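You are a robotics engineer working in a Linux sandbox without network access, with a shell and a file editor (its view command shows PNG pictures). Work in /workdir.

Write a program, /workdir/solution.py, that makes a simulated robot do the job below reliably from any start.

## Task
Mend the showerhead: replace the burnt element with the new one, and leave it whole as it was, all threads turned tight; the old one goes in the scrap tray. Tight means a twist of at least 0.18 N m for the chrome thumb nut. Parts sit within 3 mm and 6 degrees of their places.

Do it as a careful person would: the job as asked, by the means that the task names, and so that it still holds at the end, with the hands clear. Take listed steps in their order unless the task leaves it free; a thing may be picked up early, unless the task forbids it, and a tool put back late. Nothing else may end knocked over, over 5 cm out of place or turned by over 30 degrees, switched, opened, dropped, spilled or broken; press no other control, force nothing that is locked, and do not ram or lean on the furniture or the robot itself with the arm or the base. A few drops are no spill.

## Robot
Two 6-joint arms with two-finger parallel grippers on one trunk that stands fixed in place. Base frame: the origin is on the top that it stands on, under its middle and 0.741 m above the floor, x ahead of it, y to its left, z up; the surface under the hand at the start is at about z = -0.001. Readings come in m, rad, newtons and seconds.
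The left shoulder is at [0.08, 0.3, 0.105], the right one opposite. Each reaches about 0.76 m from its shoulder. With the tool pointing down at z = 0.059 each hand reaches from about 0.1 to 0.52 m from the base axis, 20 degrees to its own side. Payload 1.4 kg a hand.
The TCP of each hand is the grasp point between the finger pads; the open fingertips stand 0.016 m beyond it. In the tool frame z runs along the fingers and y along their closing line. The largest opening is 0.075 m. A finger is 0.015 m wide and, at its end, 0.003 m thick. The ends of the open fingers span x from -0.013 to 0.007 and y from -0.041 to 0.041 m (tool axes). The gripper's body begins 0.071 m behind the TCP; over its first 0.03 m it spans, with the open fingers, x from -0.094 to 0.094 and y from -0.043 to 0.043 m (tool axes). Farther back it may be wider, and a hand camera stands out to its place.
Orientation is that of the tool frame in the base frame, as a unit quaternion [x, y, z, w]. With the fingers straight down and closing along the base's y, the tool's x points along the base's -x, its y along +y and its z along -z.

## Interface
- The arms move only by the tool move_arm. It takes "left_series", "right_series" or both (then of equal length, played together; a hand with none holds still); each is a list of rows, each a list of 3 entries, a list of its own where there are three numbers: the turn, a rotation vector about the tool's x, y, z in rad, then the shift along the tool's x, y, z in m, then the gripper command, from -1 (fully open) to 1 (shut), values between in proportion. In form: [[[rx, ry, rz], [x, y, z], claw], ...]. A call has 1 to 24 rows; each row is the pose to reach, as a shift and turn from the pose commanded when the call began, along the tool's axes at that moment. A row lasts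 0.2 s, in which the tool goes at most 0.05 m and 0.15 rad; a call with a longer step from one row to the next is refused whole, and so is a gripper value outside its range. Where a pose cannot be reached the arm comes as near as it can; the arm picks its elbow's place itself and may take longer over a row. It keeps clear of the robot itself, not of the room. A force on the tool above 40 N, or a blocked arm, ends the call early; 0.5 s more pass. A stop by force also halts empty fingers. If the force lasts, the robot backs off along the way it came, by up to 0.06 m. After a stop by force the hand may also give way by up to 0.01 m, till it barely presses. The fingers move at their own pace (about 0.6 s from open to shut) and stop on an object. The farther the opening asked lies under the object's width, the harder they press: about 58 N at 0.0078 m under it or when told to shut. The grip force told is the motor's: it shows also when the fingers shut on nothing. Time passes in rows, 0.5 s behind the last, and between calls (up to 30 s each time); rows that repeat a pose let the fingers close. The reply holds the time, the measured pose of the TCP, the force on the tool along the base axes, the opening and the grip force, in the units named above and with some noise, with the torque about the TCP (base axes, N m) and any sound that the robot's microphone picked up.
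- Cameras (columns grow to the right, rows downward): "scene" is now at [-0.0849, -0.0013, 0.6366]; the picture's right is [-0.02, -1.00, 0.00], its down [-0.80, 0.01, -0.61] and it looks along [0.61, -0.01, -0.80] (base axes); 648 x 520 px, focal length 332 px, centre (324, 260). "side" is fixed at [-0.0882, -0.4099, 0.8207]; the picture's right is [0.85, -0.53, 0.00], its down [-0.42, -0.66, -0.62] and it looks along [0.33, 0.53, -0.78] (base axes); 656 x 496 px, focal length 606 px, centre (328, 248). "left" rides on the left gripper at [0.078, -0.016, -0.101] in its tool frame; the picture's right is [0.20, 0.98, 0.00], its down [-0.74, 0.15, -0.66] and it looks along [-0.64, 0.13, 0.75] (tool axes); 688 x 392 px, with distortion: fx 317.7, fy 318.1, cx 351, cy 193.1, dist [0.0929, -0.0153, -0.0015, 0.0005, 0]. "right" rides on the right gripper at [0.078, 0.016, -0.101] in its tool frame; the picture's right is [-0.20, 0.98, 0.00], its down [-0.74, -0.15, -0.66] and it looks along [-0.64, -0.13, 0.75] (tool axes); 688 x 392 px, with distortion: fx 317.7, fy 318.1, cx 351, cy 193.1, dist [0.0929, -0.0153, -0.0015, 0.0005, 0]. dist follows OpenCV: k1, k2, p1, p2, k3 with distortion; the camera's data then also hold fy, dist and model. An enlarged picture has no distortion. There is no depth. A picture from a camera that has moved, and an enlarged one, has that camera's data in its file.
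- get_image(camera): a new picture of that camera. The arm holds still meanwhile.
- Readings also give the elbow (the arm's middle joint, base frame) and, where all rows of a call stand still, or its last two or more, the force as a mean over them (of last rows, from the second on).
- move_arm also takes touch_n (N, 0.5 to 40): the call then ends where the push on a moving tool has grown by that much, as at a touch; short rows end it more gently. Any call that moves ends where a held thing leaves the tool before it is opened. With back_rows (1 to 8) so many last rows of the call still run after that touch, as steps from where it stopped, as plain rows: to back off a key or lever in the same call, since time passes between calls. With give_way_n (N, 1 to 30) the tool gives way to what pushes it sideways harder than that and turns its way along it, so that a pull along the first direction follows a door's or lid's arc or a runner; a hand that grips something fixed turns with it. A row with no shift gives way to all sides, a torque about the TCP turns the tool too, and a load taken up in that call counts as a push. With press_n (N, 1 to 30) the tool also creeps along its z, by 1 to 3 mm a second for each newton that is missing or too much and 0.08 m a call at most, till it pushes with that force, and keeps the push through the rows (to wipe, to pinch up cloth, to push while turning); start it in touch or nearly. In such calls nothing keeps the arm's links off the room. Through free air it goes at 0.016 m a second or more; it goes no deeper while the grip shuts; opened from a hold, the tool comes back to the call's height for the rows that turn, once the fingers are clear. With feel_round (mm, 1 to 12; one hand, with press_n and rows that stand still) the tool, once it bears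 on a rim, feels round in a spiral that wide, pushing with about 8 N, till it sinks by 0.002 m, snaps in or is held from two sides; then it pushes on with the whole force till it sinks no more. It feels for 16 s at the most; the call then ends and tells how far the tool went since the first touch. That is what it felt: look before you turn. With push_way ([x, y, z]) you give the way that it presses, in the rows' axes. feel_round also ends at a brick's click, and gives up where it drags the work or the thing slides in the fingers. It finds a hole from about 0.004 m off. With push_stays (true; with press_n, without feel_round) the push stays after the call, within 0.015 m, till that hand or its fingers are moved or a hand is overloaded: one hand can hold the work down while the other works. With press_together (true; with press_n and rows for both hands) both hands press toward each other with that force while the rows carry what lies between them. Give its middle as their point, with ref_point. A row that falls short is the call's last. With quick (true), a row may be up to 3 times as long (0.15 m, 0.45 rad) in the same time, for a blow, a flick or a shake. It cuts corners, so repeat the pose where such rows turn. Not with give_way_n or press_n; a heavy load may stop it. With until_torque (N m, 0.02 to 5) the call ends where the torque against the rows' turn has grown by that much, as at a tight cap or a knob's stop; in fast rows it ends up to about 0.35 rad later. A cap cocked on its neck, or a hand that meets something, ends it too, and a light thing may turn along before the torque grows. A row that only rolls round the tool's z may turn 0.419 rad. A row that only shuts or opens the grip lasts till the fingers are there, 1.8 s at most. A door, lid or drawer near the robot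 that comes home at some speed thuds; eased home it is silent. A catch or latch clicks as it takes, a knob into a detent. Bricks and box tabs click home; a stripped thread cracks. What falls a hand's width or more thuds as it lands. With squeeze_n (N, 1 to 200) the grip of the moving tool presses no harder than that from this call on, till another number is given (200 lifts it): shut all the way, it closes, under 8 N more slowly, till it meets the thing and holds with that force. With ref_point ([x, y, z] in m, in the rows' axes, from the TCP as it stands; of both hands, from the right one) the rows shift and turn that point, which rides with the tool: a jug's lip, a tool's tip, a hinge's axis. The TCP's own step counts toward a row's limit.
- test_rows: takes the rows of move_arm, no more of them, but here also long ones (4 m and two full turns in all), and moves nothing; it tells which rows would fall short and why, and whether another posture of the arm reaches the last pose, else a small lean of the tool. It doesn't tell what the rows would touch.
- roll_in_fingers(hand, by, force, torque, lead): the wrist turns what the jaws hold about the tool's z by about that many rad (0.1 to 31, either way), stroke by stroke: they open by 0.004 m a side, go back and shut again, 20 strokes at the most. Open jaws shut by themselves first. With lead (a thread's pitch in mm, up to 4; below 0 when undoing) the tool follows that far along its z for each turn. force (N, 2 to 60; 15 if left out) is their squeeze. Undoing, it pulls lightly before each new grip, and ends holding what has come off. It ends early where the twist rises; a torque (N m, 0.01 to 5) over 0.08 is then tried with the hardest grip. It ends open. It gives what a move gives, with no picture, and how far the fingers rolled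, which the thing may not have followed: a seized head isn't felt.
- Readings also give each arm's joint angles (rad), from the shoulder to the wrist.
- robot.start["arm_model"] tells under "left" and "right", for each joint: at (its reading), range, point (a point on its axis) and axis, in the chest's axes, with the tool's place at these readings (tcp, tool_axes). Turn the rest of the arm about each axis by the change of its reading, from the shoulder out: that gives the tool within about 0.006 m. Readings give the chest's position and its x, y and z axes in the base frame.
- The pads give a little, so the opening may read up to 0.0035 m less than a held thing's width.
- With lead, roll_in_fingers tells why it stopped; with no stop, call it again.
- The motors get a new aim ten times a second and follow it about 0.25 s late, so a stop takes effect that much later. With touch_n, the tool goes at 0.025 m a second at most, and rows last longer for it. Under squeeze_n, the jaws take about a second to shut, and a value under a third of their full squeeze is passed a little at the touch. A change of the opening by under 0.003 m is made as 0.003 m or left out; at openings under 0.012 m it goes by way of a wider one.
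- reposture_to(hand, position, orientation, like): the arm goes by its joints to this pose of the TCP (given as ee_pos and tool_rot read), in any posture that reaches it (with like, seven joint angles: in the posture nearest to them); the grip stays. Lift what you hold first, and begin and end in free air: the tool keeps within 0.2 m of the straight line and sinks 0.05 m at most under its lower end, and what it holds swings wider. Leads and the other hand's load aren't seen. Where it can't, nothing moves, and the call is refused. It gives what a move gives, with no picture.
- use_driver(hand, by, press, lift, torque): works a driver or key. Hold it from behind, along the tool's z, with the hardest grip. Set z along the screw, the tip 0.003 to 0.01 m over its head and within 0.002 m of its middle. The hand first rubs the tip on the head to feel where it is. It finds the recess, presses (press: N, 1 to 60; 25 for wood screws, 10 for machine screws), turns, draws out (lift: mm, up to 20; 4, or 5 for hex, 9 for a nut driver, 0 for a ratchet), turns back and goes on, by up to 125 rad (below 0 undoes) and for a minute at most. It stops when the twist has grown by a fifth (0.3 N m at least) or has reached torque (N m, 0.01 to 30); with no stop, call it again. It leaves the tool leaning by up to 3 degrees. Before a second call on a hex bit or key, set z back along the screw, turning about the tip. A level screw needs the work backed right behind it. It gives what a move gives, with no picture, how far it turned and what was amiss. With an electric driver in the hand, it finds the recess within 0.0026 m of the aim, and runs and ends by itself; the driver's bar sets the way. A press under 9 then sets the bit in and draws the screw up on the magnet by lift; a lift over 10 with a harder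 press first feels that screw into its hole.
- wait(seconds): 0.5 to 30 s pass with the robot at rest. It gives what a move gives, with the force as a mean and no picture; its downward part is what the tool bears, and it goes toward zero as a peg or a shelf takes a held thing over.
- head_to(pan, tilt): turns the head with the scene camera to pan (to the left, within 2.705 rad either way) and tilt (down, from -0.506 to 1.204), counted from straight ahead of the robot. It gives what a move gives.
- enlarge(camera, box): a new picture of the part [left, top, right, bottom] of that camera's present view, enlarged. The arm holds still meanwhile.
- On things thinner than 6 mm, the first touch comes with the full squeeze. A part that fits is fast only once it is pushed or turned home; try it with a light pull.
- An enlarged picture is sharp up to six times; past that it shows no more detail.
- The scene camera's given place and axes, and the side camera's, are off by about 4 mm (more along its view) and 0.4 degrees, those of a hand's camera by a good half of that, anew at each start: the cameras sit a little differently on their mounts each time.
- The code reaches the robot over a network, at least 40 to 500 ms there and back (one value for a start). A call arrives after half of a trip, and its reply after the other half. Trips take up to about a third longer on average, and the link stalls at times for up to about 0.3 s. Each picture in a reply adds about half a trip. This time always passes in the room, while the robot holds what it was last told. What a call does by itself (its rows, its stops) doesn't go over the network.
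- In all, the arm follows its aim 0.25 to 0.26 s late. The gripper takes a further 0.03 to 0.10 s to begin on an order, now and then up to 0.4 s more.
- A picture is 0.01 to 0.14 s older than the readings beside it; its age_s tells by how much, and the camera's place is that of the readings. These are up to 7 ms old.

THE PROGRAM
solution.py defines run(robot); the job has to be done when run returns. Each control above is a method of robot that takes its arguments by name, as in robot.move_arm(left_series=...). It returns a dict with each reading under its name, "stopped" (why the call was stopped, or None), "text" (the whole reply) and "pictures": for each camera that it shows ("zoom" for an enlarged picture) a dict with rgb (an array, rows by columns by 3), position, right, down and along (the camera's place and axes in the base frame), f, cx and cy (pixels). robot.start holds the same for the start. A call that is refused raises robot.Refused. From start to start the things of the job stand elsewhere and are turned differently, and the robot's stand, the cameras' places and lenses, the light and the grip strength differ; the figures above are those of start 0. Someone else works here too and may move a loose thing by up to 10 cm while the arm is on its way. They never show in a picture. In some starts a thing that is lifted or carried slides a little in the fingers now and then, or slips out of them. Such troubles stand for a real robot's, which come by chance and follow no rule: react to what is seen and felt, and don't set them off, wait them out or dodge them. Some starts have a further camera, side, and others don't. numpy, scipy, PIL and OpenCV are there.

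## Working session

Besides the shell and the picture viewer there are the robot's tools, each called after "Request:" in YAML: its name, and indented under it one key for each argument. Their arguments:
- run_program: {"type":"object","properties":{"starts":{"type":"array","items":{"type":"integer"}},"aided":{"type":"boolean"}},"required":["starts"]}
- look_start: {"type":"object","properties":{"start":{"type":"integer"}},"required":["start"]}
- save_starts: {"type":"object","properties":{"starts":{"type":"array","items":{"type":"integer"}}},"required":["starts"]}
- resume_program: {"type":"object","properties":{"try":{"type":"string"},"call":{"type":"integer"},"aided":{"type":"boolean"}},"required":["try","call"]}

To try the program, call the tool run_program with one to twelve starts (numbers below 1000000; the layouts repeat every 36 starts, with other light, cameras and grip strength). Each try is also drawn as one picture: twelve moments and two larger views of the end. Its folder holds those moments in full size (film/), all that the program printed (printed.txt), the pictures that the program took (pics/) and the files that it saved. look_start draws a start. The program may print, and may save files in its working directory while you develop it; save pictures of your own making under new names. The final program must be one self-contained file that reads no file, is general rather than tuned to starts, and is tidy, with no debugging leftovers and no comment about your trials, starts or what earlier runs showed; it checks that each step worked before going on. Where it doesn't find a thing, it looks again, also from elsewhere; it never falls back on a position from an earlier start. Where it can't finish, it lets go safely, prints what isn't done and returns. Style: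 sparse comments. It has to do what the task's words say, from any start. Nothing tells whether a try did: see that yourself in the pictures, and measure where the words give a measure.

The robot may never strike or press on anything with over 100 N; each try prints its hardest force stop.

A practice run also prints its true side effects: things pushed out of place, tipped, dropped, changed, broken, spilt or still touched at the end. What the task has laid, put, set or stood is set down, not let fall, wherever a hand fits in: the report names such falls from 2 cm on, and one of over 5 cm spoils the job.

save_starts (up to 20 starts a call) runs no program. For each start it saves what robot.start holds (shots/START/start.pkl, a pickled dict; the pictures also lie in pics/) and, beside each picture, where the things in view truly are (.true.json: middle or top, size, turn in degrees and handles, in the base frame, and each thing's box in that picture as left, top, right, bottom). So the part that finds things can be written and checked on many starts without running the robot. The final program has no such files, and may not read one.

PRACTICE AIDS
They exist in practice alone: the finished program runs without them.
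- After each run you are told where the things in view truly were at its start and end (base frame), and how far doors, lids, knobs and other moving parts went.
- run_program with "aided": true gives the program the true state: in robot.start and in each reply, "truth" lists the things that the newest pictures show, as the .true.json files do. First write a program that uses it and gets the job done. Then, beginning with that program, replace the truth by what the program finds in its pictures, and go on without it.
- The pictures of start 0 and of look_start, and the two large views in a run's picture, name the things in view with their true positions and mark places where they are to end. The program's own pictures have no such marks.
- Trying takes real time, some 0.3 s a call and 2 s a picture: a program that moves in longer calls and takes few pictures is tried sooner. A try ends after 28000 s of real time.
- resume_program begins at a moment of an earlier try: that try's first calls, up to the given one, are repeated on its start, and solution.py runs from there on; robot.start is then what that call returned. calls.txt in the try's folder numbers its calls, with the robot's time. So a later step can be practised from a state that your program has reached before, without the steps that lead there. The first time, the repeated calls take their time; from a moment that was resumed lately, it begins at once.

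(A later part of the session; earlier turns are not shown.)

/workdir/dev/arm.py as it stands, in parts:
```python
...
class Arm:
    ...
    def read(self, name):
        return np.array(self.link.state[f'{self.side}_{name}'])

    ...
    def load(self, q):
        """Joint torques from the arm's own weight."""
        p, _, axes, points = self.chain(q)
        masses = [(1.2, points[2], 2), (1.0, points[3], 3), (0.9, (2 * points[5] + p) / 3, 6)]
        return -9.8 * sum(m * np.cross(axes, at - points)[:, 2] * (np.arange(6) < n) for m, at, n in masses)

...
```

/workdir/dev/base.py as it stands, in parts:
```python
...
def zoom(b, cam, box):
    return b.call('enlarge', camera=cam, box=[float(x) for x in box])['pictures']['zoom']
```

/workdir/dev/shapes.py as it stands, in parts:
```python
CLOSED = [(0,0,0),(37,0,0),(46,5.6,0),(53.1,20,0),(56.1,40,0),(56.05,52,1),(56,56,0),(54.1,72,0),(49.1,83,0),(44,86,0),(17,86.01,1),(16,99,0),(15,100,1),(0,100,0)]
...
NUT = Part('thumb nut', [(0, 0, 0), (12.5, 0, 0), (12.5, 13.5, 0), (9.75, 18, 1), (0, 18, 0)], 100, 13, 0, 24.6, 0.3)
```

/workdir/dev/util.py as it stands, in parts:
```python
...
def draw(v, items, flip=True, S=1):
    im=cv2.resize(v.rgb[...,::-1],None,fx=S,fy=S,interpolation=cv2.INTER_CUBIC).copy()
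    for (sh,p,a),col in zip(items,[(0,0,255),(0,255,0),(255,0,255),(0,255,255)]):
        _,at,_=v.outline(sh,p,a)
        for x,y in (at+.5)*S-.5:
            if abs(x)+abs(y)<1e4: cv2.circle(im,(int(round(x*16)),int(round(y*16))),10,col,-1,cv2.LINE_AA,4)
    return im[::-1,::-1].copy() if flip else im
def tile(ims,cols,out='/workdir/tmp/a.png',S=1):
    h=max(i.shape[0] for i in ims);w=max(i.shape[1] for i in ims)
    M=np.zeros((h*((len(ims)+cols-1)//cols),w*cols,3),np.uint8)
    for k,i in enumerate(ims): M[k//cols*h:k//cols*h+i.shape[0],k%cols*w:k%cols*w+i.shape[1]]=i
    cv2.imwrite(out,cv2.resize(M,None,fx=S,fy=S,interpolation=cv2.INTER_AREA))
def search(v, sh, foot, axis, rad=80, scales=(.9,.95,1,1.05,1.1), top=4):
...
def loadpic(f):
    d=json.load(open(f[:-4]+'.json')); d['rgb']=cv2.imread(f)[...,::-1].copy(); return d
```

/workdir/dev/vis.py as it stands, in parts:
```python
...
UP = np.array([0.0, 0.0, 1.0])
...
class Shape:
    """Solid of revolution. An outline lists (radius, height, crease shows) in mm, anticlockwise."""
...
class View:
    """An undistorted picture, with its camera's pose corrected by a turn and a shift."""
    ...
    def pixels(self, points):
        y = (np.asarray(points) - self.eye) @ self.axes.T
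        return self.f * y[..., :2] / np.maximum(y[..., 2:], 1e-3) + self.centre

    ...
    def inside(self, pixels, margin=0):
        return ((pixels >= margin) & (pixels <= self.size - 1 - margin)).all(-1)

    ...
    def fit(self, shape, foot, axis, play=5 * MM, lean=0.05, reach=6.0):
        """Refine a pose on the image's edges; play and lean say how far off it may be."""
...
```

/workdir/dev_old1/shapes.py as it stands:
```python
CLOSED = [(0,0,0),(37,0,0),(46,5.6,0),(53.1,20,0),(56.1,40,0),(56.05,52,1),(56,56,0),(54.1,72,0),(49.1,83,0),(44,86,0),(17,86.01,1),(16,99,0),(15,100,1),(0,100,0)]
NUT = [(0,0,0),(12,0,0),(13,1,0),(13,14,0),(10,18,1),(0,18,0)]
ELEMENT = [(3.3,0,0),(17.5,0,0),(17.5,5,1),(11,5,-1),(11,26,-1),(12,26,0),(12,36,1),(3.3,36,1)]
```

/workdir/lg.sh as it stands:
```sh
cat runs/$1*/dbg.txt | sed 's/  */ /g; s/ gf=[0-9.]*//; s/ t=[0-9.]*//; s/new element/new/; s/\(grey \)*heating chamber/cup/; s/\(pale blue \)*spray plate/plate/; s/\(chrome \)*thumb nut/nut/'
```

```bash
cd /workdir && cat dev/arm.py
```

```text
class Trouble(Exception):
    pass


def turn_between(a, b):
    """Rotation vector from orientation a to orientation b, in base axes."""
    return Rot.from_matrix(b @ a.T).as_rotvec()


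def between(start, end, pace, spin):
    """Evenly spaced poses after start, up to end."""
    swing = turn_between(start[1], end[1])
    n = int(max(np.linalg.norm(end[0] - start[0]) / pace, np.linalg.norm(swing) / spin)) + 1
    return [(start[0] + t * (end[0] - start[0]), turn(t * swing) @ start[1]) for t in np.arange(1, n + 1) / n]


def hand_axes(heading, tilt):
    """Tool orientation with a level closing line and the fingers tilted from straight down toward heading."""
    return turn([0, 0, heading]) @ turn([0, -tilt, 0]) @ np.diag([-1.0, 1.0, -1.0])


def level(angle):
    return np.array([np.cos(angle), np.sin(angle), 0.0])


class Link:
    """The robot and its newest readings."""

    def __init__(self, robot):
        self.robot = robot
        self.state = dict(robot.start)

    def call(self, name, **arguments):
        reply = getattr(self.robot, name)(**arguments)
        self.state.update(reply)
        return reply

    def enlarge(self, camera, pinhole, point, radius):
        """Enlarged picture of a ball given in the camera's axes."""
        size = np.array(pinhole['rgb'].shape[1::-1], float)
        depth = max(point[2], 0.03)
        half = size * np.clip(pinhole['f'] * radius / depth / size[1], 0.07, 0.5)
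        middle = np.clip(pinhole['f'] * point[:2] / depth + [pinhole['cx'], pinhole['cy']], half, size - half)
        box = np.r_[middle - half, middle + half].round(1).clip(0, np.r_[size, size])
        return self.call('enlarge', camera=camera, box=box.tolist())['pictures']['zoom']


class Arm:
    """One arm. Poses are true poses: joint readings corrected by the calibration."""

    JOINTS = [0, 1, 3, 4, 5, 6]
    FRICTION = np.array([8, 8.4, 8.4, 24, 20, 15]) * 1e-3
    STIFFNESS = np.array([80, 80, 80, 10, 10, 10])
    SCATTER = np.array([1, 1.2, 1.2, 1.5, 1.5, 10]) * 1e-3
    OPEN = 75 * MM

    def __init__(self, link, side):
        self.link, self.side = link, side
        model = link.state['arm_model'][side]
        chest = np.array(link.state['chest position'])
        self.zero, self.limits, self.axes, points = (np.array(model[k])[self.JOINTS]
                                                     for k in ('at', 'range', 'axis', 'point'))
        self.axes, self.points = unit(self.axes), points + chest
        self.tool = np.array(model['tcp']) + chest, Rot.from_matrix(np.transpose(model['tool_axes'])).as_matrix()
        self.base = self.points[0] * [1, 1, 0]
        self.pinhole = link.state['pictures'][side]
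        eye, axes = camera_pose(self.pinhole)
        self.eye, self.sight = (eye - self.read('ee_pos')) @ self.tool[1], axes @ self.tool[1]
        self.mount = np.zeros(3)
        self.error = np.zeros(8)
        self.learnt = np.zeros((2, 6))
        self.burden = 0.0
        self.goal = self.zero.copy()
        self.sent = self.tool
        self.width = self.OPEN

    def read(self, name):
        return np.array(self.link.state[f'{self.side}_{name}'])

    def chain(self, q):
        spin, shift, axes, points = np.eye(3), np.zeros(3), [], []
        for axis, point, step in zip(self.axes, self.points, turn(self.axes * (q - self.zero)[:, None])):
            axes.append(spin @ axis)
            points.append(spin @ point + shift)
            spin, shift = spin @ step, shift + spin @ (point - step @ point)
        return spin @ self.tool[0] + shift, spin @ self.tool[1], np.array(axes), np.array(points)

    def jacobian(self, q, tip=np.zeros(3)):
        p, _, axes, points = self.chain(q)
        return np.vstack([np.cross(axes, p + tip - points).T, axes.T])

    def load(self, q):
        """Joint torques from the arm's own weight."""
        p, _, axes, points = self.chain(q)
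        masses = [(1.2, points[2], 2), (1.0, points[3], 3), (0.9, (2 * points[5] + p) / 3, 6)]
        return -9.8 * sum(m * np.cross(axes, at - points)[:, 2] * (np.arange(6) < n) for m, at, n in masses)

    def drag(self, q):
        """How far each joint's command must lead it to stop at q, moving backward and forward."""
        load = self.load(q)
        bias = self.burden * self.jacobian(q)[2] / self.STIFFNESS - 0.0007 * load
        return bias + np.outer([-1, 1], self.FRICTION + 0.0025 * abs(load)) + self.learnt

    def learn(self, way, miss, gain):
        """Correct the leads by what the joints that moved have missed."""
        self.learnt += gain * miss * abs(way) * np.where(np.outer([-1, 1], way) > 0, 1, 0.3)
        self.learnt = self.learnt.clip(-0.018, 0.018)

    def true_pose(self, q):
        return self.chain(q + self.error[:6] + self.load(q) * np.repeat(self.error[6:], 3))[:2]

    def solve(self, p, R, seed=None, margin=0.03):
        """Joint readings that give this pose, or None."""
        q = np.array(self.goal if seed is None else seed)
        for _ in range(40):
            p1, R1 = self.true_pose(q)
            miss = np.r_[p - p1, turn_between(R1, R)]
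            if np.abs(miss).max() < 2e-5:
                return q if np.all((q > self.limits[:, 0] + margin) & (q < self.limits[:, 1] - margin)) else None
            jac = self.jacobian(q)
            step = np.linalg.solve(jac.T @ jac + 1e-5 * np.eye(6), jac.T @ miss)
            q += step * min(1, 0.4 / np.abs(step).max())
        return None

    def joints(self):
        """Joint readings, sharpened by the finer reading of the TCP."""
        q = self.read('joint angles')[self.JOINTS]
        return q + np.linalg.pinv(self.jacobian(q)[:3]) @ (self.read('ee_pos') - self.chain(q)[0])

    def pose(self):
        return self.true_pose(self.joints())

    def aim(self):
        return self.true_pose(self.goal)

    def heading(self, point):
        return np.arctan2(*(point - self.base)[1::-1])

    def correction(self, q):
        """Turn and shift from the camera's pose as read to its true one."""
        (p0, R0), (p1, R1) = self.chain(q)[:2], self.true_pose(q)
        return R1 @ R0.T, p1 + R1 @ self.mount - R1 @ R0.T @ p0

    def picture(self, point, radius):
        p, R = self.pose()
        return self.link.enlarge(self.side, self.pinhole, self.sight @ ((point - p) @ R - self.eye - self.mount), radius)

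    def look(self, point, radius):
        return View(self.picture(point, radius), *self.correction(self.joints()))

    def find_mount(self):
        """Find how the camera sits on the hand from the open fingers in its view."""
        p, R = self.chain(self.joints())[:2]
        view = View(self.picture(self.pose()[0], 40 * MM), R.T, -p @ R)
        shift, _, score = view.search(Fingertips(), np.zeros(3), UP, 8 * MM, 1e-5, np.arange(-9, 10, 3) * MM)
        if score > 0.4:
            self.mount = -shift
        return score

    def rows(self, poses):
        (p0, R0), self.sent = self.sent, poses[-1]
        claw = float(1 - 2 * self.width / self.OPEN)
        return [[(turn_between(R0, R) @ R0).tolist(), ((p - p0) @ R0).tolist(), claw] for p, R in poses]

    def play(self, path, **options):
        poses = [self.sent]
        for q in path:
            poses += between(poses[-1], self.chain(q)[:2], 48 * MM, 0.145)
        for i in range(1, len(poses), 24):
            reply = self.link.call('move_arm', **{f'{self.side}_series': self.rows(poses[i:i + 24])}, **options)
            if reply['stopped']:
                self.goal = self.joints()
                self.sent = self.chain(self.goal)[:2]
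                return reply['stopped']
        return None

    def resume_at(self, q):
        """Make the commanded pose known again."""
        p, R = self.chain(q)[:2]
        self.link.call('reposture_to', hand=self.side, position=p.tolist(),
                       orientation=Rot.from_matrix(R).as_quat().tolist(), like=np.insert(q, 2, 0).tolist())
        self.goal, self.sent = q, (p, R)

    def line(self, p, R, pace, spin=0.11):
        path = [self.goal]
        for pose in between(self.aim(), (p, R), pace, spin):
            path.append(self.solve(*pose, path[-1], 0.0))
            if path[-1] is None:
                raise Trouble(f'the {self.side} arm cannot reach {np.round(p, 3)}')
        return path

    def follow(self, path, free=True, **options):
        """Run a joint path, leading each joint by its friction, and come to rest in the middle of the dead band."""
        rows, lead = [], np.zeros(6)
        for before, q in zip(path, path[1:]):
            way = np.clip((q - before) * (len(path) - 1) / 0.004, -1, 1)
            lead += np.clip(way - lead, -0.5, 0.5)
            back, forth = self.drag(q)
            rows.append(q + (back * (1 - lead) + forth * (1 + lead)) / 2)
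        rows += [q + (back * (1 - way) + forth * (1 + way)) / 2] * 4 + [q + (back + forth) / 2]
        self.goal, start = q, self.joints()
        stopped = self.play(rows, **options)
        if free and not stopped:
            end = self.joints()
            self.learn(np.trunc(way) * (abs(end - start) > 0.004), q - end, 0.5)
        return stopped

    def move(self, p, R=None, pace=30 * MM, **options):
        return self.follow(self.line(p, self.aim()[1] if R is None else R, pace), **options)

    def trim(self, tolerance=1 * MM, tip=np.zeros(3), tries=10):
        """Nudge the fewest joints past their friction till the point TCP + tip is where it is aimed."""
        weight = np.array([1, 1, 0.4, 0.04, 0.04, 0.02])
        for _ in range(tries):
            q = self.joints()
            jac = self.jacobian(q, tip) * weight[:, None]
            miss = jac @ (self.goal - q)
            if np.linalg.norm(miss) < tolerance:
                return True
            plans = []
            for used in itertools.islice(itertools.product((0, 1), repeat=6), 1, None):
                step = np.linalg.lstsq(jac * used, miss, rcond=None)[0] * used
                scatter = ((jac * used * self.SCATTER) ** 2).sum()
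                plans.append((((jac @ step - miss) ** 2).sum() + scatter, step))
            step = min(plans, key=lambda plan: plan[0])[1]
            back, forth = self.drag(q)
            middle = (back + forth) / 2
            self.play([q + step + np.select([step > 0, step < 0], [forth, back], middle)] * 5 + [q + step + middle])
            moved = self.joints() - q
            self.learn(np.sign(step), step - moved + 0.0015 * np.sign(step) * (abs(moved) < abs(step) / 3), 0.7)
        return False

    def place(self, p, R=None, tolerance=1 * MM, pace=30 * MM):
        self.move(p, R, pace)
        return self.trim(tolerance)

    def fingers(self, width, force=None):
        self.width = width
        rows = [[[0, 0, 0], [0, 0, 0], float(1 - 2 * width / self.OPEN)]] * 3
        self.link.call('move_arm', **{f'{self.side}_series': rows}, **({'squeeze_n': force} if force else {}))
        return float(self.read('grip_width'))
```

```bash
cd /workdir && cat dev/hooks0.py dev/cal.py dev/e18.py
```

```text
import pickle, time
np.set_printoptions(precision=4, suppress=True, linewidth=200)
def note(*a):
    with open('dbg.txt','a') as f: print(*a, file=f)
TRUTH={}; NCALL=[0]
_call=Link.call
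def call(self,name,**k):
    r=_call(self,name,**k); NCALL[0]+=1
    for t in r.get('truth',[]): TRUTH[t['name']]=t
    if r['stopped']: note('STOP',NCALL[0],r['stopped'])
    for key in r:
        if 'sound' in key or 'hear' in key or 'short' in key: note('MSG',NCALL[0],key,r[key])
    return r
Link.call=call
def st(a): return f"#{NCALL[0]} t={a.link.state['time']} p={(a.pose()[0]*1000).round(1)} miss={((a.pose()[0]-a.aim()[0])*1000).round(1)} {np.degrees(turn_between(a.aim()[1],a.pose()[1])).round(1)} F={a.read('force')} T={a.read('torque')} w={a.read('grip_width')} gf={a.read('gripper_force')}"
def tr(*keys): return ' | '.join(f"{k}:{t['centre']} y{t['yaw']} t{t['tilt']}" for k in keys for n,t in TRUTH.items() if k in n)

HEAD=Shape(CLOSED)
def calibrate(arms, foot):
    obs=[]
    for arm in arms:
        home=arm.aim(); sg=1 if arm.side=='right' else -1
        note('mount',arm.find_mount(),arm.mount*1000)
        guess=foot.copy(); play=0.05
        for da,dist,z,tilt in [(0,.19,.24,28),(-.5,.2,.13,50),(-.45,.14,.2,25),(.4,.14,.21,30),(0,.125,.185,30)]:
            a=arm.heading(foot)+sg*da; R=hand_axes(a,np.radians(tilt))
            p=foot-dist*level(a)+z*UP-R@arm.eye
            if arm.solve(p,R) is None: note('skip'); continue
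            arm.move(p,R)
            pic=arm.picture(foot+.06*UP,.075); q=arm.joints(); S,t=arm.correction(q)
            v=View(pic,S,t); f,ax,sc=v.search(HEAD,foot,UP,play,.08,np.arange(-2,3)*play/4); play=.015
            note(arm.side,'cal',((f-foot)*1000).round(1),np.degrees(ax[:2]).round(2),round(sc,2))
            obs.append((arm,q,(f+.07*ax-t)@S,ax@S))
            def res(x):
                for i,a in enumerate(arms): a.error=x[8*i:8*i+8]
                r=[x[:16]/np.tile([.03,.02,.02,.05,.05,.05,.002,.01],2),x[16:]/.002]
                for a,q,c,ax in obs:
                    S,t=a.correction(q); r+=[(S@c+t-foot-.07*UP-x[16:])/.0007,(S@ax)[:2]/.005]
                return np.concatenate(r)
            r=least_squares(res,np.zeros(19),x_scale=.01); res(r.x)
        note((r.x*1000).round(1)); 
        arm.move(arm.aim()[0]+.03*UP); arm.move(*home)
    note(r.fun[19:].reshape(-1,5).round(1))
    return foot+r.x[16:]
def setup(robot):
    link=Link(robot)
    for t in robot.start['truth']: TRUTH[t['name']]=t
    L,Rr=Arm(link,'left'),Arm(link,'right')
    for a in (L,Rr): a.resume_at(a.solve(a.base+[.3,0,.17],hand_axes(0,.4)))
    foot=calibrate([Rr,L],np.array(TRUTH['chrome thumb nut']['centre'])-.109*UP)
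    return link,L,Rr,foot
def save(name,L,Rr,**k):
    d={a.side:{x:y for x,y in a.__dict__.items() if x!='link'} for a in (L,Rr)}
    pickle.dump((d,k,NCALL[0],{x:y for x,y in L.link.state.items()},TRUTH),open(name+'.pkl','wb')); note('saved',name,NCALL[0])
def load(robot,path):
    d,k,NCALL[0],state,t=pickle.load(open(path,'rb')); link=Link(robot); link.state={**state,**robot.start}; A=[]; TRUTH.update(t)
    for s in('left','right'):
        a=Arm.__new__(Arm); a.__dict__.update(d[s]); a.link=link; A.append(a); a.__dict__.pop('drag',0); a.__dict__.setdefault('learnt',np.zeros((2,6))); a.__dict__.setdefault('burden',0)
    return link,A[0],A[1],k
VIEWS=[]
def keep(tag,v):
    VIEWS.append((tag,dict(rgb=v.rgb,position=v.eye,right=v.axes[0],down=v.axes[1],along=v.axes[2],f=v.f,cx=v.centre[0]+.5,cy=v.centre[1]+.5),dict(TRUTH))); pickle.dump(VIEWS,open('views.pkl','wb')); return v
def scene(link,pin,p,r):
    e,ax=camera_pose(pin); return View(link.enlarge('scene',pin,ax@(p-e),r))

def gp(part,foot,a,tilt,up=0):
    R=hand_axes(a,np.radians(tilt)); return foot+(part.grip+up)*UP-R[:,2]*.007,R
def measure(L,part,stack,foot,a,tilt):
    side=part.shape.radius+.035
    L.move(*gp(part,foot+side*level(a+np.pi/2)-.04*level(a),a,tilt,.122))
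    S=Shape(BODY,*[p.seated for p in stack])
    f,ax,sc=keep('body',L.look(foot+.075*UP,.06)).search(S,foot,UP,.008,.03,np.arange(-6,7,3)*MM)
    p,R=L.pose(); g=p+R[:,2]*.007-part.grip*UP
    g2,gax,sc2=keep('held',L.look(g+part.shape.height/2*UP,max(part.shape.radius,.02)*1.35)).search(part.shape,g,UP,.006,.05,np.arange(-4,5,2)*MM)
    note('body',f*1000,np.degrees(ax[:2]),round(sc,2),'held',g2*1000,(g2-g)*1000,np.degrees(gax[:2]),round(sc2,2),tr(part.name))
    R2=turn(np.cross(gax,ax))@R; off=R2@R.T@(g2-p)
    return lambda h,d=np.zeros(3):(f+h*ax+d-off,R2), off+part.hole*ax
def test(L,part,at,tip,offs):
    entry=.111-part.hole
    L.move(*at(.122))
    for d in offs:
        d=np.array([*d,0])*MM
        L.move(*at(entry+.008,d),pace=.01); L.move(*at(entry+.003,d),pace=.003); n=NCALL[0]; ok=L.trim(.5*MM,tip); n=NCALL[0]-n
        L.move(*at(entry-.007,d),pace=.002,free=False); note(d*1000,ok,n,st(L),tr(part.name))
def run(robot):
    link,L,Rr,k=load(robot,'/workdir/runs/022_start6/s5.pkl'); foot=k['foot']; pin=k['pin']; a=k['a']; tilt=25
    def bear(force):
        rows=[]
        for L.burden in np.linspace(L.burden,force,4)[1:]: rows.append(L.goal+L.drag(L.goal).mean(0))
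        L.play(rows+rows[-1:]*2); note(force,st(L),tr('new','body'))
    L.burden=.3
    at,tip=measure(L,NEW,[],foot,a,tilt)
    offs=[(0,0),(2,0),(-2,0),(0,2),(0,-2),(3.5,0),(-3.5,0),(0,3.5),(0,-3.5),(0,0)]
    test(L,NEW,at,tip,offs[:1])
    for h in (.05,.036): L.move(*at(h),pace=.005,free=False); note(h,st(L),tr('new','body'))
    L.goal=L.joints(); L.fingers(0,200)
    save('s5b',L,Rr,foot=foot,pin=pin,a=a)
    for f in (16,22,26,30,34,38):
        bear(-f)
        if 'heard' in link.state and link.state['heard']!='pop': break
    bear(0); L.fingers(.05); note(tr('new','body'))
    L.move(*gp(NEW,foot,a,tilt,.1)); keep('in',L.look(foot+.07*UP,.06)); L.move(*gp(NEW,foot,a,tilt,.12))
    stack=[NEW]
    for part,name in ((CHAMBER,'grey heating chamber'),(PLATE,'pale blue spray plate'),(PLATE,'pale blue spray plate'),(NUT,'chrome thumb nut')):
        if part in stack: continue
        e=np.array(TRUTH[name]['centre'])-part.shape.height/2*UP+[.002,.002,-.002]; h=L.heading(e)+(-.5 if part is CHAMBER else 0)
        L.move(*gp(part,e,h,tilt,.12)); L.fingers(min(.075,part.width+.022)); L.move(*gp(part,e,h,8,.045))
        f,ax,sc=keep('find',L.look(e+part.shape.height/2*UP,max(part.shape.radius,.02)*1.4)).search(part.shape,e,UP,.01,.02,np.arange(-4,5,2)*MM); note('find',(f-e)*1000,sc)
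        L.move(*gp(part,f,h,tilt,.025)); L.place(*gp(part,f,h,tilt),pace=.008); keep('pre',L.look(f+part.shape.height/2*UP,max(part.shape.radius,.02)*1.4)); L.fingers(0,30); note(st(L),tr(name)); L.burden=part.weight
        stop=L.move(*gp(part,f,h,tilt,.122),pace=.012); note(st(L),tr(name))
        if stop: L.burden=0; L.resume_at(L.goal); continue
        at,tip=measure(L,part,stack,foot,a,tilt)
        if part is NUT: break
        test(L,part,at,tip,offs[:1] if part is CHAMBER else offs[:5]+offs[:1])
        for h in (.055,part.seat-.004): L.move(*at(h),pace=.005,free=False); note(h,st(L),tr(name,'body'))
        L.burden=0; L.move(*at(part.seat),free=False); L.fingers(min(.075,part.width+.022)); note(tr(name,'body')); stack.append(part)
        L.move(*gp(NEW,foot,a,tilt,.11)); keep('in',L.look(foot+.07*UP,.06)); L.move(*gp(NEW,foot,a,tilt,.12))
    save('s6',L,Rr,foot=foot,pin=pin,a=a)
```

```bash
cd /workdir && cat dev/util.py showviews.py mont.py; cat tmp/r2.py; cat tmp/k1.py | head -30; cat dev/e7.py dev/e8.py dev/e15.py
```

```text
import pickle, json, glob
exec(open('/workdir/dev/base.py').read()); exec(open('/workdir/dev/vis.py').read()); exec(open('/workdir/dev/shapes.py').read())
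def draw(v, items, flip=True, S=1):
    im=cv2.resize(v.rgb[...,::-1],None,fx=S,fy=S,interpolation=cv2.INTER_CUBIC).copy()
    for (sh,p,a),col in zip(items,[(0,0,255),(0,255,0),(255,0,255),(0,255,255)]):
        _,at,_=v.outline(sh,p,a)
        for x,y in (at+.5)*S-.5:
            if abs(x)+abs(y)<1e4: cv2.circle(im,(int(round(x*16)),int(round(y*16))),10,col,-1,cv2.LINE_AA,4)
    return im[::-1,::-1].copy() if flip else im
def tile(ims,cols,out='/workdir/tmp/a.png',S=1):
    h=max(i.shape[0] for i in ims);w=max(i.shape[1] for i in ims)
    M=np.zeros((h*((len(ims)+cols-1)//cols),w*cols,3),np.uint8)
    for k,i in enumerate(ims): M[k//cols*h:k//cols*h+i.shape[0],k%cols*w:k%cols*w+i.shape[1]]=i
    cv2.imwrite(out,cv2.resize(M,None,fx=S,fy=S,interpolation=cv2.INTER_AREA))
def search(v, sh, foot, axis, rad=80, scales=(.9,.95,1,1.05,1.1), top=4):
    D=3
    t=cv2.resize(v.tone,None,fx=1/D,fy=1/D,interpolation=cv2.INTER_AREA)
    gx=cv2.Sobel(t,-1,1,0)/8; gy=cv2.Sobel(t,-1,0,1)/8
    n=rad//D; maps=[]
    for k in range(12):
        c,s=np.cos(k*np.pi/12),np.sin(k*np.pi/12)
        a=((gx*c+gy*s)**2).sum(2); b=((gy*c-gx*s)**2).sum(2)
        maps.append(np.pad(cv2.GaussianBlur((a/(a+9*b+0.04**2)).astype(np.float32),(0,0),1),2*n+1,constant_values=0.15))
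    res=[]
    mid=foot+axis*sh.height/2
    for s in scales:
        m=v.eye+(mid-v.eye)*s
        _,at,nm=v.outline(sh,m-axis*sh.height/2,axis,6)
        ok=v.inside(at,-rad+D); at=np.round((at[ok]+.5)/D-.5).astype(int)+n+1; k=np.round(np.arctan2(nm[ok,1],nm[ok,0])/np.pi*12).astype(int)%12
        sc=sum(maps[kk][y:y+2*n+1,x:x+2*n+1] for (x,y),kk in zip(at,k))/len(k)
        y,x=np.unravel_index(sc.argmax(),sc.shape)
        m2=v.eye+v.rays(v.pixels(m)+D*np.array([x-n,y-n]))*np.linalg.norm(m-v.eye)
        res.append((sc.max(),m2-axis*sh.height/2))
    res.sort(key=lambda r:-r[0])
    return max((v.fit(sh,p,axis,0.01,0.08,8) for _,p in res[:top]),key=lambda r:r[2])
def refine(make, par, sig, obs, iters=8, widths=(10,8,6,4,3,2,1.5,1.5), fixlean=None):
    """make(par)->list of outlines; obs: list of [view, foot, axis]"""
    par=np.array(par,float); p0=par.copy(); sig=np.array(sig,float)*np.ones(len(par))
    for width in widths:
        outs=make(par); sh=Shape(*outs)
        V=np.vstack([np.array(o,float)[:,:2] for o in outs])*MM
        dV=np.stack([(np.vstack([np.array(o,float)[:,:2] for o in make(par+e*.01)])*MM-V)*100 for e in np.eye(len(par))],-1)
        i0=np.arange(len(V)); i1=np.concatenate([np.roll(np.arange(len(o)),-1)+sum(len(x) for x in outs[:k]) for k,o in enumerate(outs)])
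        H=np.diag(1/sig**2); g=H@(p0-par); keep=[]
        for o in obs:
            v,p,a=o[:3]
            pts,at,nm=v.outline(sh,p,a); ok=v.inside(at,4); pts,at,nm=pts[ok],at[ok],nm[ok]
            off,w=v.nearest_edges(at,nm,width); w=w/(1+(off/max(width*.7,1))**2)**2
            slope=np.stack([((v.pixels(pts+1e-6*e)-at)*nm).sum(1) for e in np.eye(3)],1)*1e6
            Jp=np.c_[slope,np.cross(pts-p,slope)]
            h=(pts-p)@a; rad=pts-p-np.outer(h,a); r=np.linalg.norm(rad,axis=1); rad/=r[:,None]+1e-9
            X=np.c_[r,h]; d=V[i1]-V[i0]; t=(((X[:,None]-V[i0])*d).sum(2)/((d*d).sum(1)+1e-18)).clip(0,1)
            k=np.linalg.norm(X[:,None]-V[i0]-t[...,None]*d,axis=2).argmin(1); t=t[np.arange(len(X)),k][:,None,None]
            dX=dV[i0[k]]*(1-t)+dV[i1[k]]*t
            Js=(slope*rad).sum(1)[:,None]*dX[:,0]+(slope@a)[:,None]*dX[:,1]
            ln=o[3] if len(o)>3 else 0.05
            Pp=np.diag(np.r_[[1/.01**2]*3,[1/ln**2]*3])
            A=np.linalg.inv(Jp.T*w@Jp+Pp); B=Jp.T*w@Js; bp=Jp.T*w@off+Pp@np.r_[0,0,0,np.cross(a,UP)]
            H+=Js.T*w@Js-B.T@A@B; g+=Js.T*w@off-B.T@A@bp; keep.append((A,B,bp))
        ds=np.linalg.solve(H,g); par+=ds
        for o,(A,B,bp) in zip(obs,keep):
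            st=A@(bp-B@ds); o[1]=o[1]+st[:3]; o[2]=turn(st[3:])@o[2]
    return par, np.sqrt(np.diag(np.linalg.inv(H)))
def loadpic(f):
    d=json.load(open(f[:-4]+'.json')); d['rgb']=cv2.imread(f)[...,::-1].copy(); return d
import sys,pickle,cv2,numpy as np
V=pickle.load(open(sys.argv[1]+'/views.pkl','rb')); cols=int(sys.argv[2]); S=float(sys.argv[3])
idx=eval(sys.argv[4]) if len(sys.argv)>4 else range(len(V))
ims=[]
for i in idx:
    tag,p,_=V[i]; im=p['rgb'][...,::-1]
    if p['down'][2]>0: im=im[::-1,::-1]
    im=cv2.resize(im,None,fx=S*640/im.shape[1],fy=S*640/im.shape[1],interpolation=cv2.INTER_AREA); cv2.putText(im,f'{i} {tag}',(3,14),0,.45,(0,255,255),1); ims.append(im)
h=max(i.shape[0] for i in ims);w=max(i.shape[1] for i in ims)
rows=[ims[i:i+cols] for i in range(0,len(ims),cols)]
out=[]
for r in rows:
    h=max(i.shape[0] for i in r); M=np.zeros((h,w*cols,3),np.uint8)
    for k,i in enumerate(r): M[:i.shape[0],k*w:k*w+i.shape[1]]=i
    out.append(M)
cv2.imwrite('/workdir/tmp/a.png',np.vstack(out))
import sys, numpy as np
from PIL import Image, ImageDraw
def mont(files, out, cols=2, scale=1.0):
    ims=[Image.open(f).convert('RGB') for f in files]
    ims=[i.resize((int(i.width*scale),int(i.height*scale)), Image.LANCZOS) for i in ims]
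    w=max(i.width for i in ims);h=max(i.height for i in ims)
    rows=(len(ims)+cols-1)//cols
    M=Image.new('RGB',(w*cols,h*rows))
    for k,i in enumerate(ims):
        M.paste(i,((k%cols)*w,(k//cols)*h))
        ImageDraw.Draw(M).text(((k%cols)*w+2,(k//cols)*h+2),'/'.join(files[k].split('/')[-3:]).replace('pics/','').replace('.png',''),fill=(255,255,0))
    M.save(out)
if __name__=='__main__':
    mont(sys.argv[4:],sys.argv[1],int(sys.argv[2]),float(sys.argv[3]))
exec(open('/workdir/dev/util.py').read())
np.set_printoptions(precision=2,suppress=True,linewidth=200)
V=lambda r:pickle.load(open(f'runs/0{r}_start6/views.pkl','rb'))
A,B,C,D=V(14),V(15),V(18),V(22)
def body(p):
    R,g1,g0,ri,s1,s0,sh,a1,a0,b1,b0,rs,hc,rt,ht=p
    return [(0,0,0),(37,0,0),(46,5.6,0),(53.1,20,0),(R,40,0),(R,52,0),(g1,52,1),(g0,52,1),(ri,52,0),(ri,40,0),(s1,40,0),(s1,sh,1),(s0,sh,0),(s0,40,0),(a1,40,1),(a0,40,1),(b1,40,1),(b0,40,1),(rs,40,0),(rs,hc,0),(rt,ht,0),(0,ht,0)]
def elem(p):
    R,hf,r,hh,rh,c,c0=p
    return [(3.3,0,0),(R-c0,0,0),(R,c0,0),(R,hf-c,0),(R-c,hf,1),(12,hf,-1),(12,hh,-1),(r,hh,0),(r,36-c,0),(r-c,36,1),(rh,36,1)]
def ob(x,name,h): v=View(x[1]); return [v,np.array(x[2][name]['centre'])-h*MM*UP,UP]
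ims=[]
def go(mk,p,sig,obs,lean=.005,play=.006):
    T=[o[1] for o in obs]
    for o in obs:
        f,a,sc=o[0].search(Shape(*mk(p)),o[1],UP,play,.02,np.arange(-6,7,3)*MM); o[1:]=[f,a,lean]
    p,sd=refine(mk,p,sig,obs,widths=(5,4,3,2,2,1.5,1.5,1.5)); print(p,sd)
    for o,t in zip(obs,T):
        f,a,sc=o[0].fit(Shape(*mk(p)),o[1],UP,lean=.03); print((f-t)*1000,np.degrees(a[:2]),round(sc,2))
    for o in (obs[0],obs[-1]): ims.append(draw(o[0],[(Shape(*mk(p)),o[1],o[2])]))
go(lambda p:[body(p)],[56,53.55,52,50.2,22.2,19.5,46.2,15.5,13.5,9.3,7.3,2.5,109.8,1.5,111],[.02]+[1]*14,[ob(D[i],'shower head body',55)for i in (4,6)] and [[View(D[i][1]),np.array([.278,.031,-.003]),UP] for i in (4,6)])
go(lambda p:[elem(p)],[18.5,5,13.5,26,3.8,.6,.5],[.3,1,.3,1,1,.3,.3],[ob(x,'new element',18) for x in C[3:10]+C[11:12]+D[7:8]]+[ob(x,'burnt element',18) for x in D[1:2]],.02)
v=View(D[3][1]); print(v.search(Shape(elem([18.5,5,13.5,26,3.8,.6,.5])),np.array([.312,-.269,0]),UP,.015,.03,np.arange(-9,10,3)*MM))
def nut(p):
    r0,r1,h1,r2,h=p
    return [(0,0,0),(r0,0,0),(r1,h1,0),(r2,h,1),(0,h,0)]
go(lambda p:[nut(p)],[12.7,12.7,14,10,18],[.3,.3,1,1,.02],[ob(x,'chrome thumb nut',9) for x in A[:2]+V(13)],.02)
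tile(ims,2)
import pickle,json,glob,types
exec(open('/workdir/dev/vis.py').read()); exec(open('/workdir/dev/arm.py').read())
np.set_printoptions(precision=2,suppress=True,linewidth=200)
def truth(s):
    T={}
    for f in glob.glob(f'/workdir/shots/{s}/pics/*.true.json'):
        for t in json.load(open(f))['things']: T[t['name']]=t
    return T
def arms(s):
    link=Link(types.SimpleNamespace(start=pickle.load(open(f'/workdir/shots/{s}/start.pkl','rb')))); return Arm(link,'left'),Arm(link,'right')
if __name__=='__main__':
  L,R=arms(6); print(L.limits.T)
  for t in (10,20,30,40,50):
    q=L.solve(L.base+[.38,0,.08],hand_axes(0,np.radians(t))); J=L.jacobian(q); print(t,J[2],(J@(J[2]/L.STIFFNESS))*1000)
  for s in range(18):
    L,R=arms(s); c=np.array(truth(s)['chrome thumb nut']['centre'])-.109*UP; out=''
    for phi in range(50,131,10):
        a=np.radians(phi); ok=''
        for arm,h,z in((L,a-np.pi,.055),(R,a,.08)):
            seed=arm.solve(arm.base+.33*level(arm.heading(c))+.12*UP,hand_axes(arm.heading(c),.5))
            q=arm.solve(c+z*UP-.007*level(h),hand_axes(h,np.radians(50)),seed)
            ok+='-' if q is None else 'b' if np.linalg.norm((c-.135*level(h)-arm.base)[:2])<.115 else 'X'
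        out+=' '+ok
    print(s,out,np.degrees([L.heading(c)+np.pi,R.heading(c)]).round())

def run(robot):
    link,L,Rr,foot=setup(robot)
    yaw=np.radians(TRUTH['shower head body']['yaw'])
    R=hand_axes(yaw+np.pi,np.radians(40)); hold=foot+.086*level(yaw)+.032*UP
    Rr.move(hold+.08*UP+.02*level(yaw),R); Rr.fingers(.05); Rr.place(hold,R,pace=.015); Rr.look(hold,.1)
    Rr.fingers(0,30); note('hold',st(Rr))
    def scene(): 
        p=robot.start['pictures']['scene']; e,ax=camera_pose(p); link.enlarge('scene',p,ax@(foot+.08*UP-e),.12); note('      ',tr('nut','body','plate'))
    a=L.heading(foot)-.2; tilt=np.radians(30)
    def at(h,z): return foot+z*UP-3*MM*level(a+h), hand_axes(a+h,tilt)
    L.move(*at(0,.15)); L.fingers(.04); z=.1195
    L.move(*at(-.8,.14))
    for k in range(16):
        L.place(*at(-.8,z),pace=.01)
        L.fingers(0,30); note(k,st(L))
        if k==0:
            for h in np.arange(-.76,-.5,.04):
                L.move(*at(h,z)); note(round(h,2),st(L)); note('     R',st(Rr)); scene()
        L.move(*at(.8,z)); note(st(L))
        L.move(*at(.8,z+.006)); note('pull',st(L)); scene()
        if L.pose()[0][2]>L.aim()[0][2]-.002: break
        L.move(*at(.8,z))
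        L.fingers(.04)
        z=.1195+TRUTH['chrome thumb nut']['centre'][2]-TRUTH['pale blue spray plate']['centre'][2]-.036

def run(robot):
    link,L,Rr,foot=setup(robot)
    yaw=np.radians(TRUTH['shower head body']['yaw'])
    R=hand_axes(yaw+np.pi,np.radians(40)); hold=foot+.086*level(yaw)+.032*UP
    Rr.move(hold+.08*UP+.02*level(yaw),R); Rr.fingers(.05); Rr.place(hold,R,pace=.015)
    Rr.fingers(0,40); note('truth in move', 'truth' in link.call('wait',seconds=.5))
    def rep(tag):
        link.call('wait',seconds=.5)
        p=robot.start['pictures']['scene']; e,ax=camera_pose(p); link.enlarge('scene',p,ax@(foot+.11*UP-e),.04)
        n,b=TRUTH['chrome thumb nut'],TRUTH['shower head body']
        note(tag,'nut-body',(n['yaw']-b['yaw']+180)%360-180,'body',b['yaw'],'lag',np.degrees(turn_between(L.aim()[1],L.pose()[1]))[2].round(1),'TzL',L.read('torque')[2],'TzR',(Rr.read('torque')[2]+np.cross(Rr.pose()[0]-foot,Rr.read('force'))[2]).round(2),'w',L.read('grip_width'),L.read('gripper_force'),'dq',((L.joints()-L.goal)*1000).round())
    a=L.heading(foot)-.2; tilt=np.radians(30)
    def at(h,z=.1195): return foot+z*UP-3*MM*level(a+h), hand_axes(a+h,tilt)
    L.move(*at(0,.135)); foot=L.look(foot+.07*UP,.06).search(HEAD,foot,UP,.01,.01)[0]
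    L.fingers(.04); L.move(*at(-.6,.135)); L.place(*at(-.6),pace=.01); L.fingers(0,200); rep('grip')
    for h in np.r_[np.arange(-.52,0,.08),.3,.6]:
        L.move(*at(h)); rep(round(np.degrees(h+.6)))
    for h in np.r_[.3,0,-.2,np.arange(-.3,-1.3,-.08)]:
        L.move(*at(h)); rep(round(np.degrees(h+.6)))
    for h in np.arange(-1.2,-.3,.1):
        L.move(*at(h)); rep(round(np.degrees(h+.6)))

BODY=[(0,0,0),(37,0,0),(46,5.6,0),(53.1,20,0),(56,40,0),(56,52,1),(53.55,52,1),(52,52,1),(50.2,52,1),(50.2,40,0),(22.2,40,0),(22.2,46.2,1),(19.5,46.2,0),(19.5,40,0),(2.5,40,0),(2.5,109.8,0),(1.5,111,0),(0,111,0)]
R_,hf,r_,hh=18.2,4.5,13.4,26
EL=[(3.3,0,0),(R_-.6,0,0),(R_,.6,0),(R_,hf-.6,0),(R_-.6,hf,1),(11,hf,-1),(11,hh,-1),(r_-.6,hh,0),(r_,hh+.6,0),(r_,35.4,0),(r_-.6,36,1),(3.8,36,1)]
up=lambda o,h:[(r,z+h,c) for r,z,c in o]
def run(robot):
    link,L,Rr,k=load(robot,'/workdir/runs/015_start6/s3.pkl'); foot=k['foot']+[0,.014,0]; pin=k['pin']
    def at(arm,p,z,a=None,tilt=30):
        R=hand_axes(arm.heading(p) if a is None else a,np.radians(tilt))
        return np.r_[p[:2],foot[2]+z]-R[:,2]*.007, R
    note(st(L)); L.sent=L.chain(L.joints())[:2]; L.goal=L.joints()

    el=np.array([.283,.215,foot[2]+.004])
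    L.move(*at(L,el,.16),free=False); L.resume_at(L.goal); Rr.resume_at(Rr.goal)
    S=Shape(BODY,up(EL,40)); yaw=np.radians(-106); d=.08
    f=Rr.look(foot+.07*UP,.06).search(S,foot,UP,.008,.01,np.arange(-6,7,3)*MM)[0]
    Rr.move(*at(Rr,f+(d+.03)*level(yaw),.11,yaw+np.pi,45)); Rr.fingers(.05); Rr.place(*at(Rr,f+d*level(yaw),.026,yaw+np.pi,45),pace=.015); Rr.fingers(0,200); note(st(Rr),tr('body'))
    a=yaw+np.pi/2
    L.move(*at(L,foot,.135,a,20)); f,ax,sc=L.look(foot+.07*UP,.06).search(S,foot,UP,.008,.01,np.arange(-6,7,3)*MM); note(f,ax,sc)
    L.fingers(.04); L.place(*at(L,f,.074,a,20),pace=.01); note(st(L))
    keep('scene',scene(link,pin,foot+.11*UP,.13))
    L.fingers(0,200); note(st(L),tr('burnt','body'))
    save('s4',L,Rr,foot=f,pin=pin,a=a)
    def bear(force):
        series={}
        steps=np.linspace(L.burden,force,4)[1:]
        for arm in (L,Rr):
            rows=[]
            for arm.burden in (steps if arm is L else -np.maximum(steps-4,0)): rows.append(arm.goal+arm.drag(arm.goal).mean(0))
            poses=[arm.chain(q)[:2] for q in rows+rows[-1:]*2]; p0,R0=arm.sent
            series[arm.side+'_series']=[[(turn_between(R0, R) @ R0).tolist(), ((p - p0) @ R0).tolist(), 1] for p, R in poses]; arm.sent=poses[-1]
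        r=link.call('move_arm',**series); note(force,st(L)); note('   ',st(Rr),tr('burnt','body'),[k for k in r if k not in robot.start])
    for f in range(4,32,2):
        bear(f)
        if TRUTH['burnt element']['centre'][2]-TRUTH['shower head body']['centre'][2]>.009 or TRUTH['shower head body']['tilt']>10: break
    keep('scene',scene(link,pin,foot+.11*UP,.13)); keep('L',L.look(foot+.07*UP,.07))
```

View /workdir/start0/pics/000_scene.png

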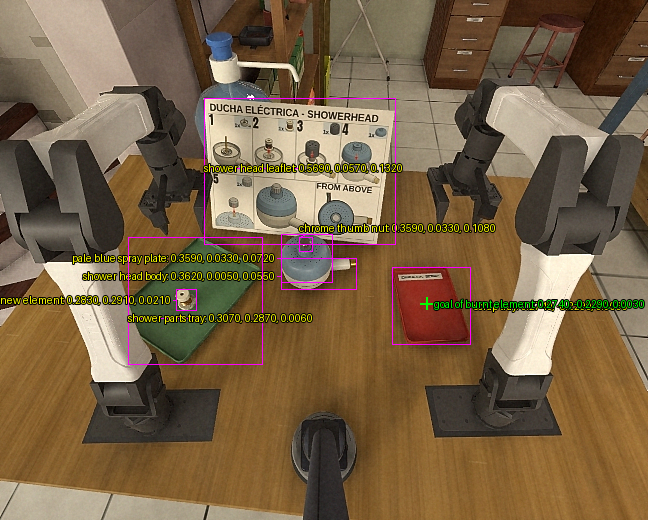

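```bash
cd /workdir && python -c "
import pickle
for r in (13,14,23,24):
    V=pickle.load(open(f'runs/0{r}_start6/views.pkl','rb')); print(r,[(i,v[0]) for i,v in enumerate(V)])
"; python showviews.py runs/024_start6 2 1.0 "[-4,-3,-2,-1]"; ./lg.sh 024 | tail -6
```

```text
13 [(0, 'nut in hand')]
14 [(0, 'nut down'), (1, 'nut down2'), (2, 'no nut'), (3, 'stud tip'), (4, 'boss'), (5, 'plate held'), (6, 'plate held scene'), (7, 'plate down'), (8, 'cup on body'), (9, 'cup on body'), (10, 'cup on body'), (11, 'cup on body')]
23 [(0, 'body'), (1, 'held'), (2, 'in'), (3, 'find'), (4, 'pre'), (5, 'body'), (6, 'held'), (7, 'in'), (8, 'find'), (9, 'pre'), (10, 'body'), (11, 'held'), (12, 'in'), (13, 'find'), (14, 'pre'), (15, 'body'), (16, 'held')]
24 [(0, 'body'), (1, 'held'), (2, 'in'), (3, 'find'), (4, 'pre'), (5, 'body'), (6, 'held'), (7, 'in'), (8, 'find'), (9, 'pre'), (10, 'body'), (11, 'held'), (12, 'in'), (13, 'find'), (14, 'pre'), (15, 'body'), (16, 'held')]bash: ./lg.sh: Permission denied
```

View /workdir/tmp/a.png

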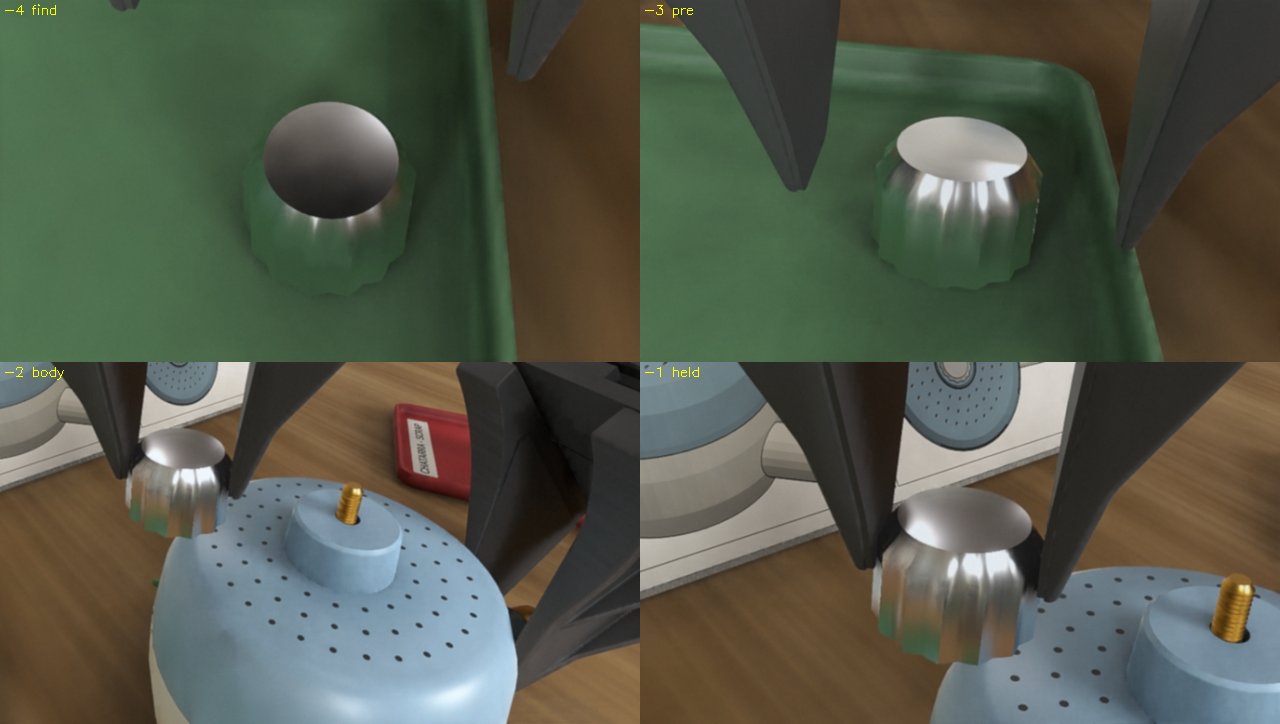

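```bash
cd /workdir && chmod +x *.sh; ./lg.sh 024 | tail -5; ls runs; ls runs/013_start6/pics | head -50 | tr '\n' ' '
```

```text
find [-2.6587 -0.9787 2.1672] 0.5305986678926686
#434 p=[347.9 151.2 22. ] miss=[ 0.2 -2.2 1.5] [-0.4 0. -0.2] F=[-0.7 0.8 0.7] T=[0. 0.06 0.02] w=0.0246 nut:[0.351, 0.148, 0.01] y-129.0 t0
#435 p=[351.1 150. 135.7] miss=[ 3.4 -3.4 -6.8] [-0.2 0.4 -0.2] F=[ 0.3 0.3 -0.8] T=[-0.04 0.04 0.02] w=0.0246 nut:[0.353, 0.147, 0.123] y-129.0 t1
body [278.9664 34.2795 -4.7974] [0.0233 0.0695] 0.63 held [293.3076 91.5652 110.931 ] [-2.1584 1.4219 -3.0212] [ 0.2901 -0.4048] 0.38 nut:[0.294, 0.087, 0.12] y-152.0 t0
saved s6 438
002_start0
003_start0
004_start0
005_start0
006_start0
006_start1
007_start0
007_start6
008_start4
009_start6
010_start6
011_start6
012_start6
013_start6
014_start6
015_start6
016_start1
016_start4
016_start6
017_start6
018_start6
019_start6
020_start6
021_start6
022_start6
023_start6
024_start6
000_left.json 000_left.png 000_right.json 000_right.png 000_scene.json 000_scene.png 000_side.json 000_side.png 003_zoom.json 003_zoom.png 006_zoom.json 006_zoom.png 008_zoom.json 008_zoom.png 011_zoom.json 011_zoom.png 013_zoom.json 013_zoom.png 016_zoom.json 016_zoom.png 020_zoom.json 020_zoom.png 022_zoom.json 022_zoom.png 025_zoom.json 025_zoom.png 027_zoom.json 027_zoom.png 030_zoom.json 030_zoom.png 032_zoom.json 032_zoom.png 045_zoom.json 045_zoom.png 170_zoom.json 170_zoom.png 
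```

```bash
cd /workdir && cat > tmp/r3.py <<'EOF'
exec(open('/workdir/dev/util.py').read())
np.set_printoptions(precision=2,suppress=True,linewidth=200)
H=Shape(CLOSED); ims=[]; obs=[]
for run in ('012_start6','013_start6'):
  for f in sorted(glob.glob(f'runs/{run}/pics/*zoom.png'))[:13]:
    v=View(loadpic(f)); foot=np.array([.278,.031,-.003])
    p,a,sc=v.search(H,foot,UP,.05,.08,np.arange(-2,3)*.0125)
    if sc<.4 or not v.inside(v.pixels(p+.118*a),20): continue
    q,b,s2=v.fit(NUT.shape,p+.1*a,a,.002,.005,4)
    print(f[-12:],round(sc,2),(q-p-.1*a)*1000,round(s2,2), round(np.linalg.norm(q-v.eye),3))
    c=v.pixels(p+.109*a).astype(int); im=draw(v,[(NUT.shape,p+.1*a,a)],False,3)
    im=cv2.getRectSubPix(im,(300,300),tuple(map(float,c*3)))[::-1,::-1]; ims.append(im)
tile(ims[:8],4)
EOF
python tmp/r3.py
```

```text
006_zoom.png 0.7 [-1.61 -2.03  0.92] 0.51 0.226
008_zoom.png 0.74 [ 0.21  0.02 -0.32] 0.56 0.208
011_zoom.png 0.71 [-2.54 -1.16  0.51] 0.57 0.173
013_zoom.png 0.7 [-0.79 -2.59  0.75] 0.58 0.178
016_zoom.png 0.68 [-1.81 -2.58  0.86] 0.59 0.153
022_zoom.png 0.66 [-0.87  1.13 -0.1 ] 0.45 0.228
025_zoom.png 0.69 [ 0.92 -0.59 -0.7 ] 0.44 0.201
027_zoom.png 0.66 [-3.24  1.78  1.18] 0.58 0.167
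030_zoom.png 0.65 [-0.34  1.85  0.18] 0.5 0.173
032_zoom.png 0.62 [-1.87  2.54  0.73] 0.58 0.145
047_zoom.png 0.66 [-1.91  3.03  0.92] 0.62 0.14
006_zoom.png 0.68 [-1.47 -1.9   0.79] 0.52 0.226
008_zoom.png 0.75 [ 0.04  0.04 -0.29] 0.54 0.209
011_zoom.png 0.7 [-2.74 -1.32  0.73] 0.52 0.173
013_zoom.png 0.69 [-0.79 -2.58  0.76] 0.58 0.178
016_zoom.png 0.68 [-1.92 -2.61  0.91] 0.61 0.153
022_zoom.png 0.67 [-0.87  1.11 -0.11] 0.48 0.229
025_zoom.png 0.68 [ 0.16 -0.22 -0.29] 0.44 0.2
027_zoom.png 0.66 [-3.21  1.85  1.15] 0.59 0.168
030_zoom.png 0.64 [-0.28  1.62  0.03] 0.51 0.174
032_zoom.png 0.62 [-1.84  2.49  0.77] 0.55 0.146
045_zoom.png 0.64 [-2.14  2.64  0.73] 0.56 0.139
```

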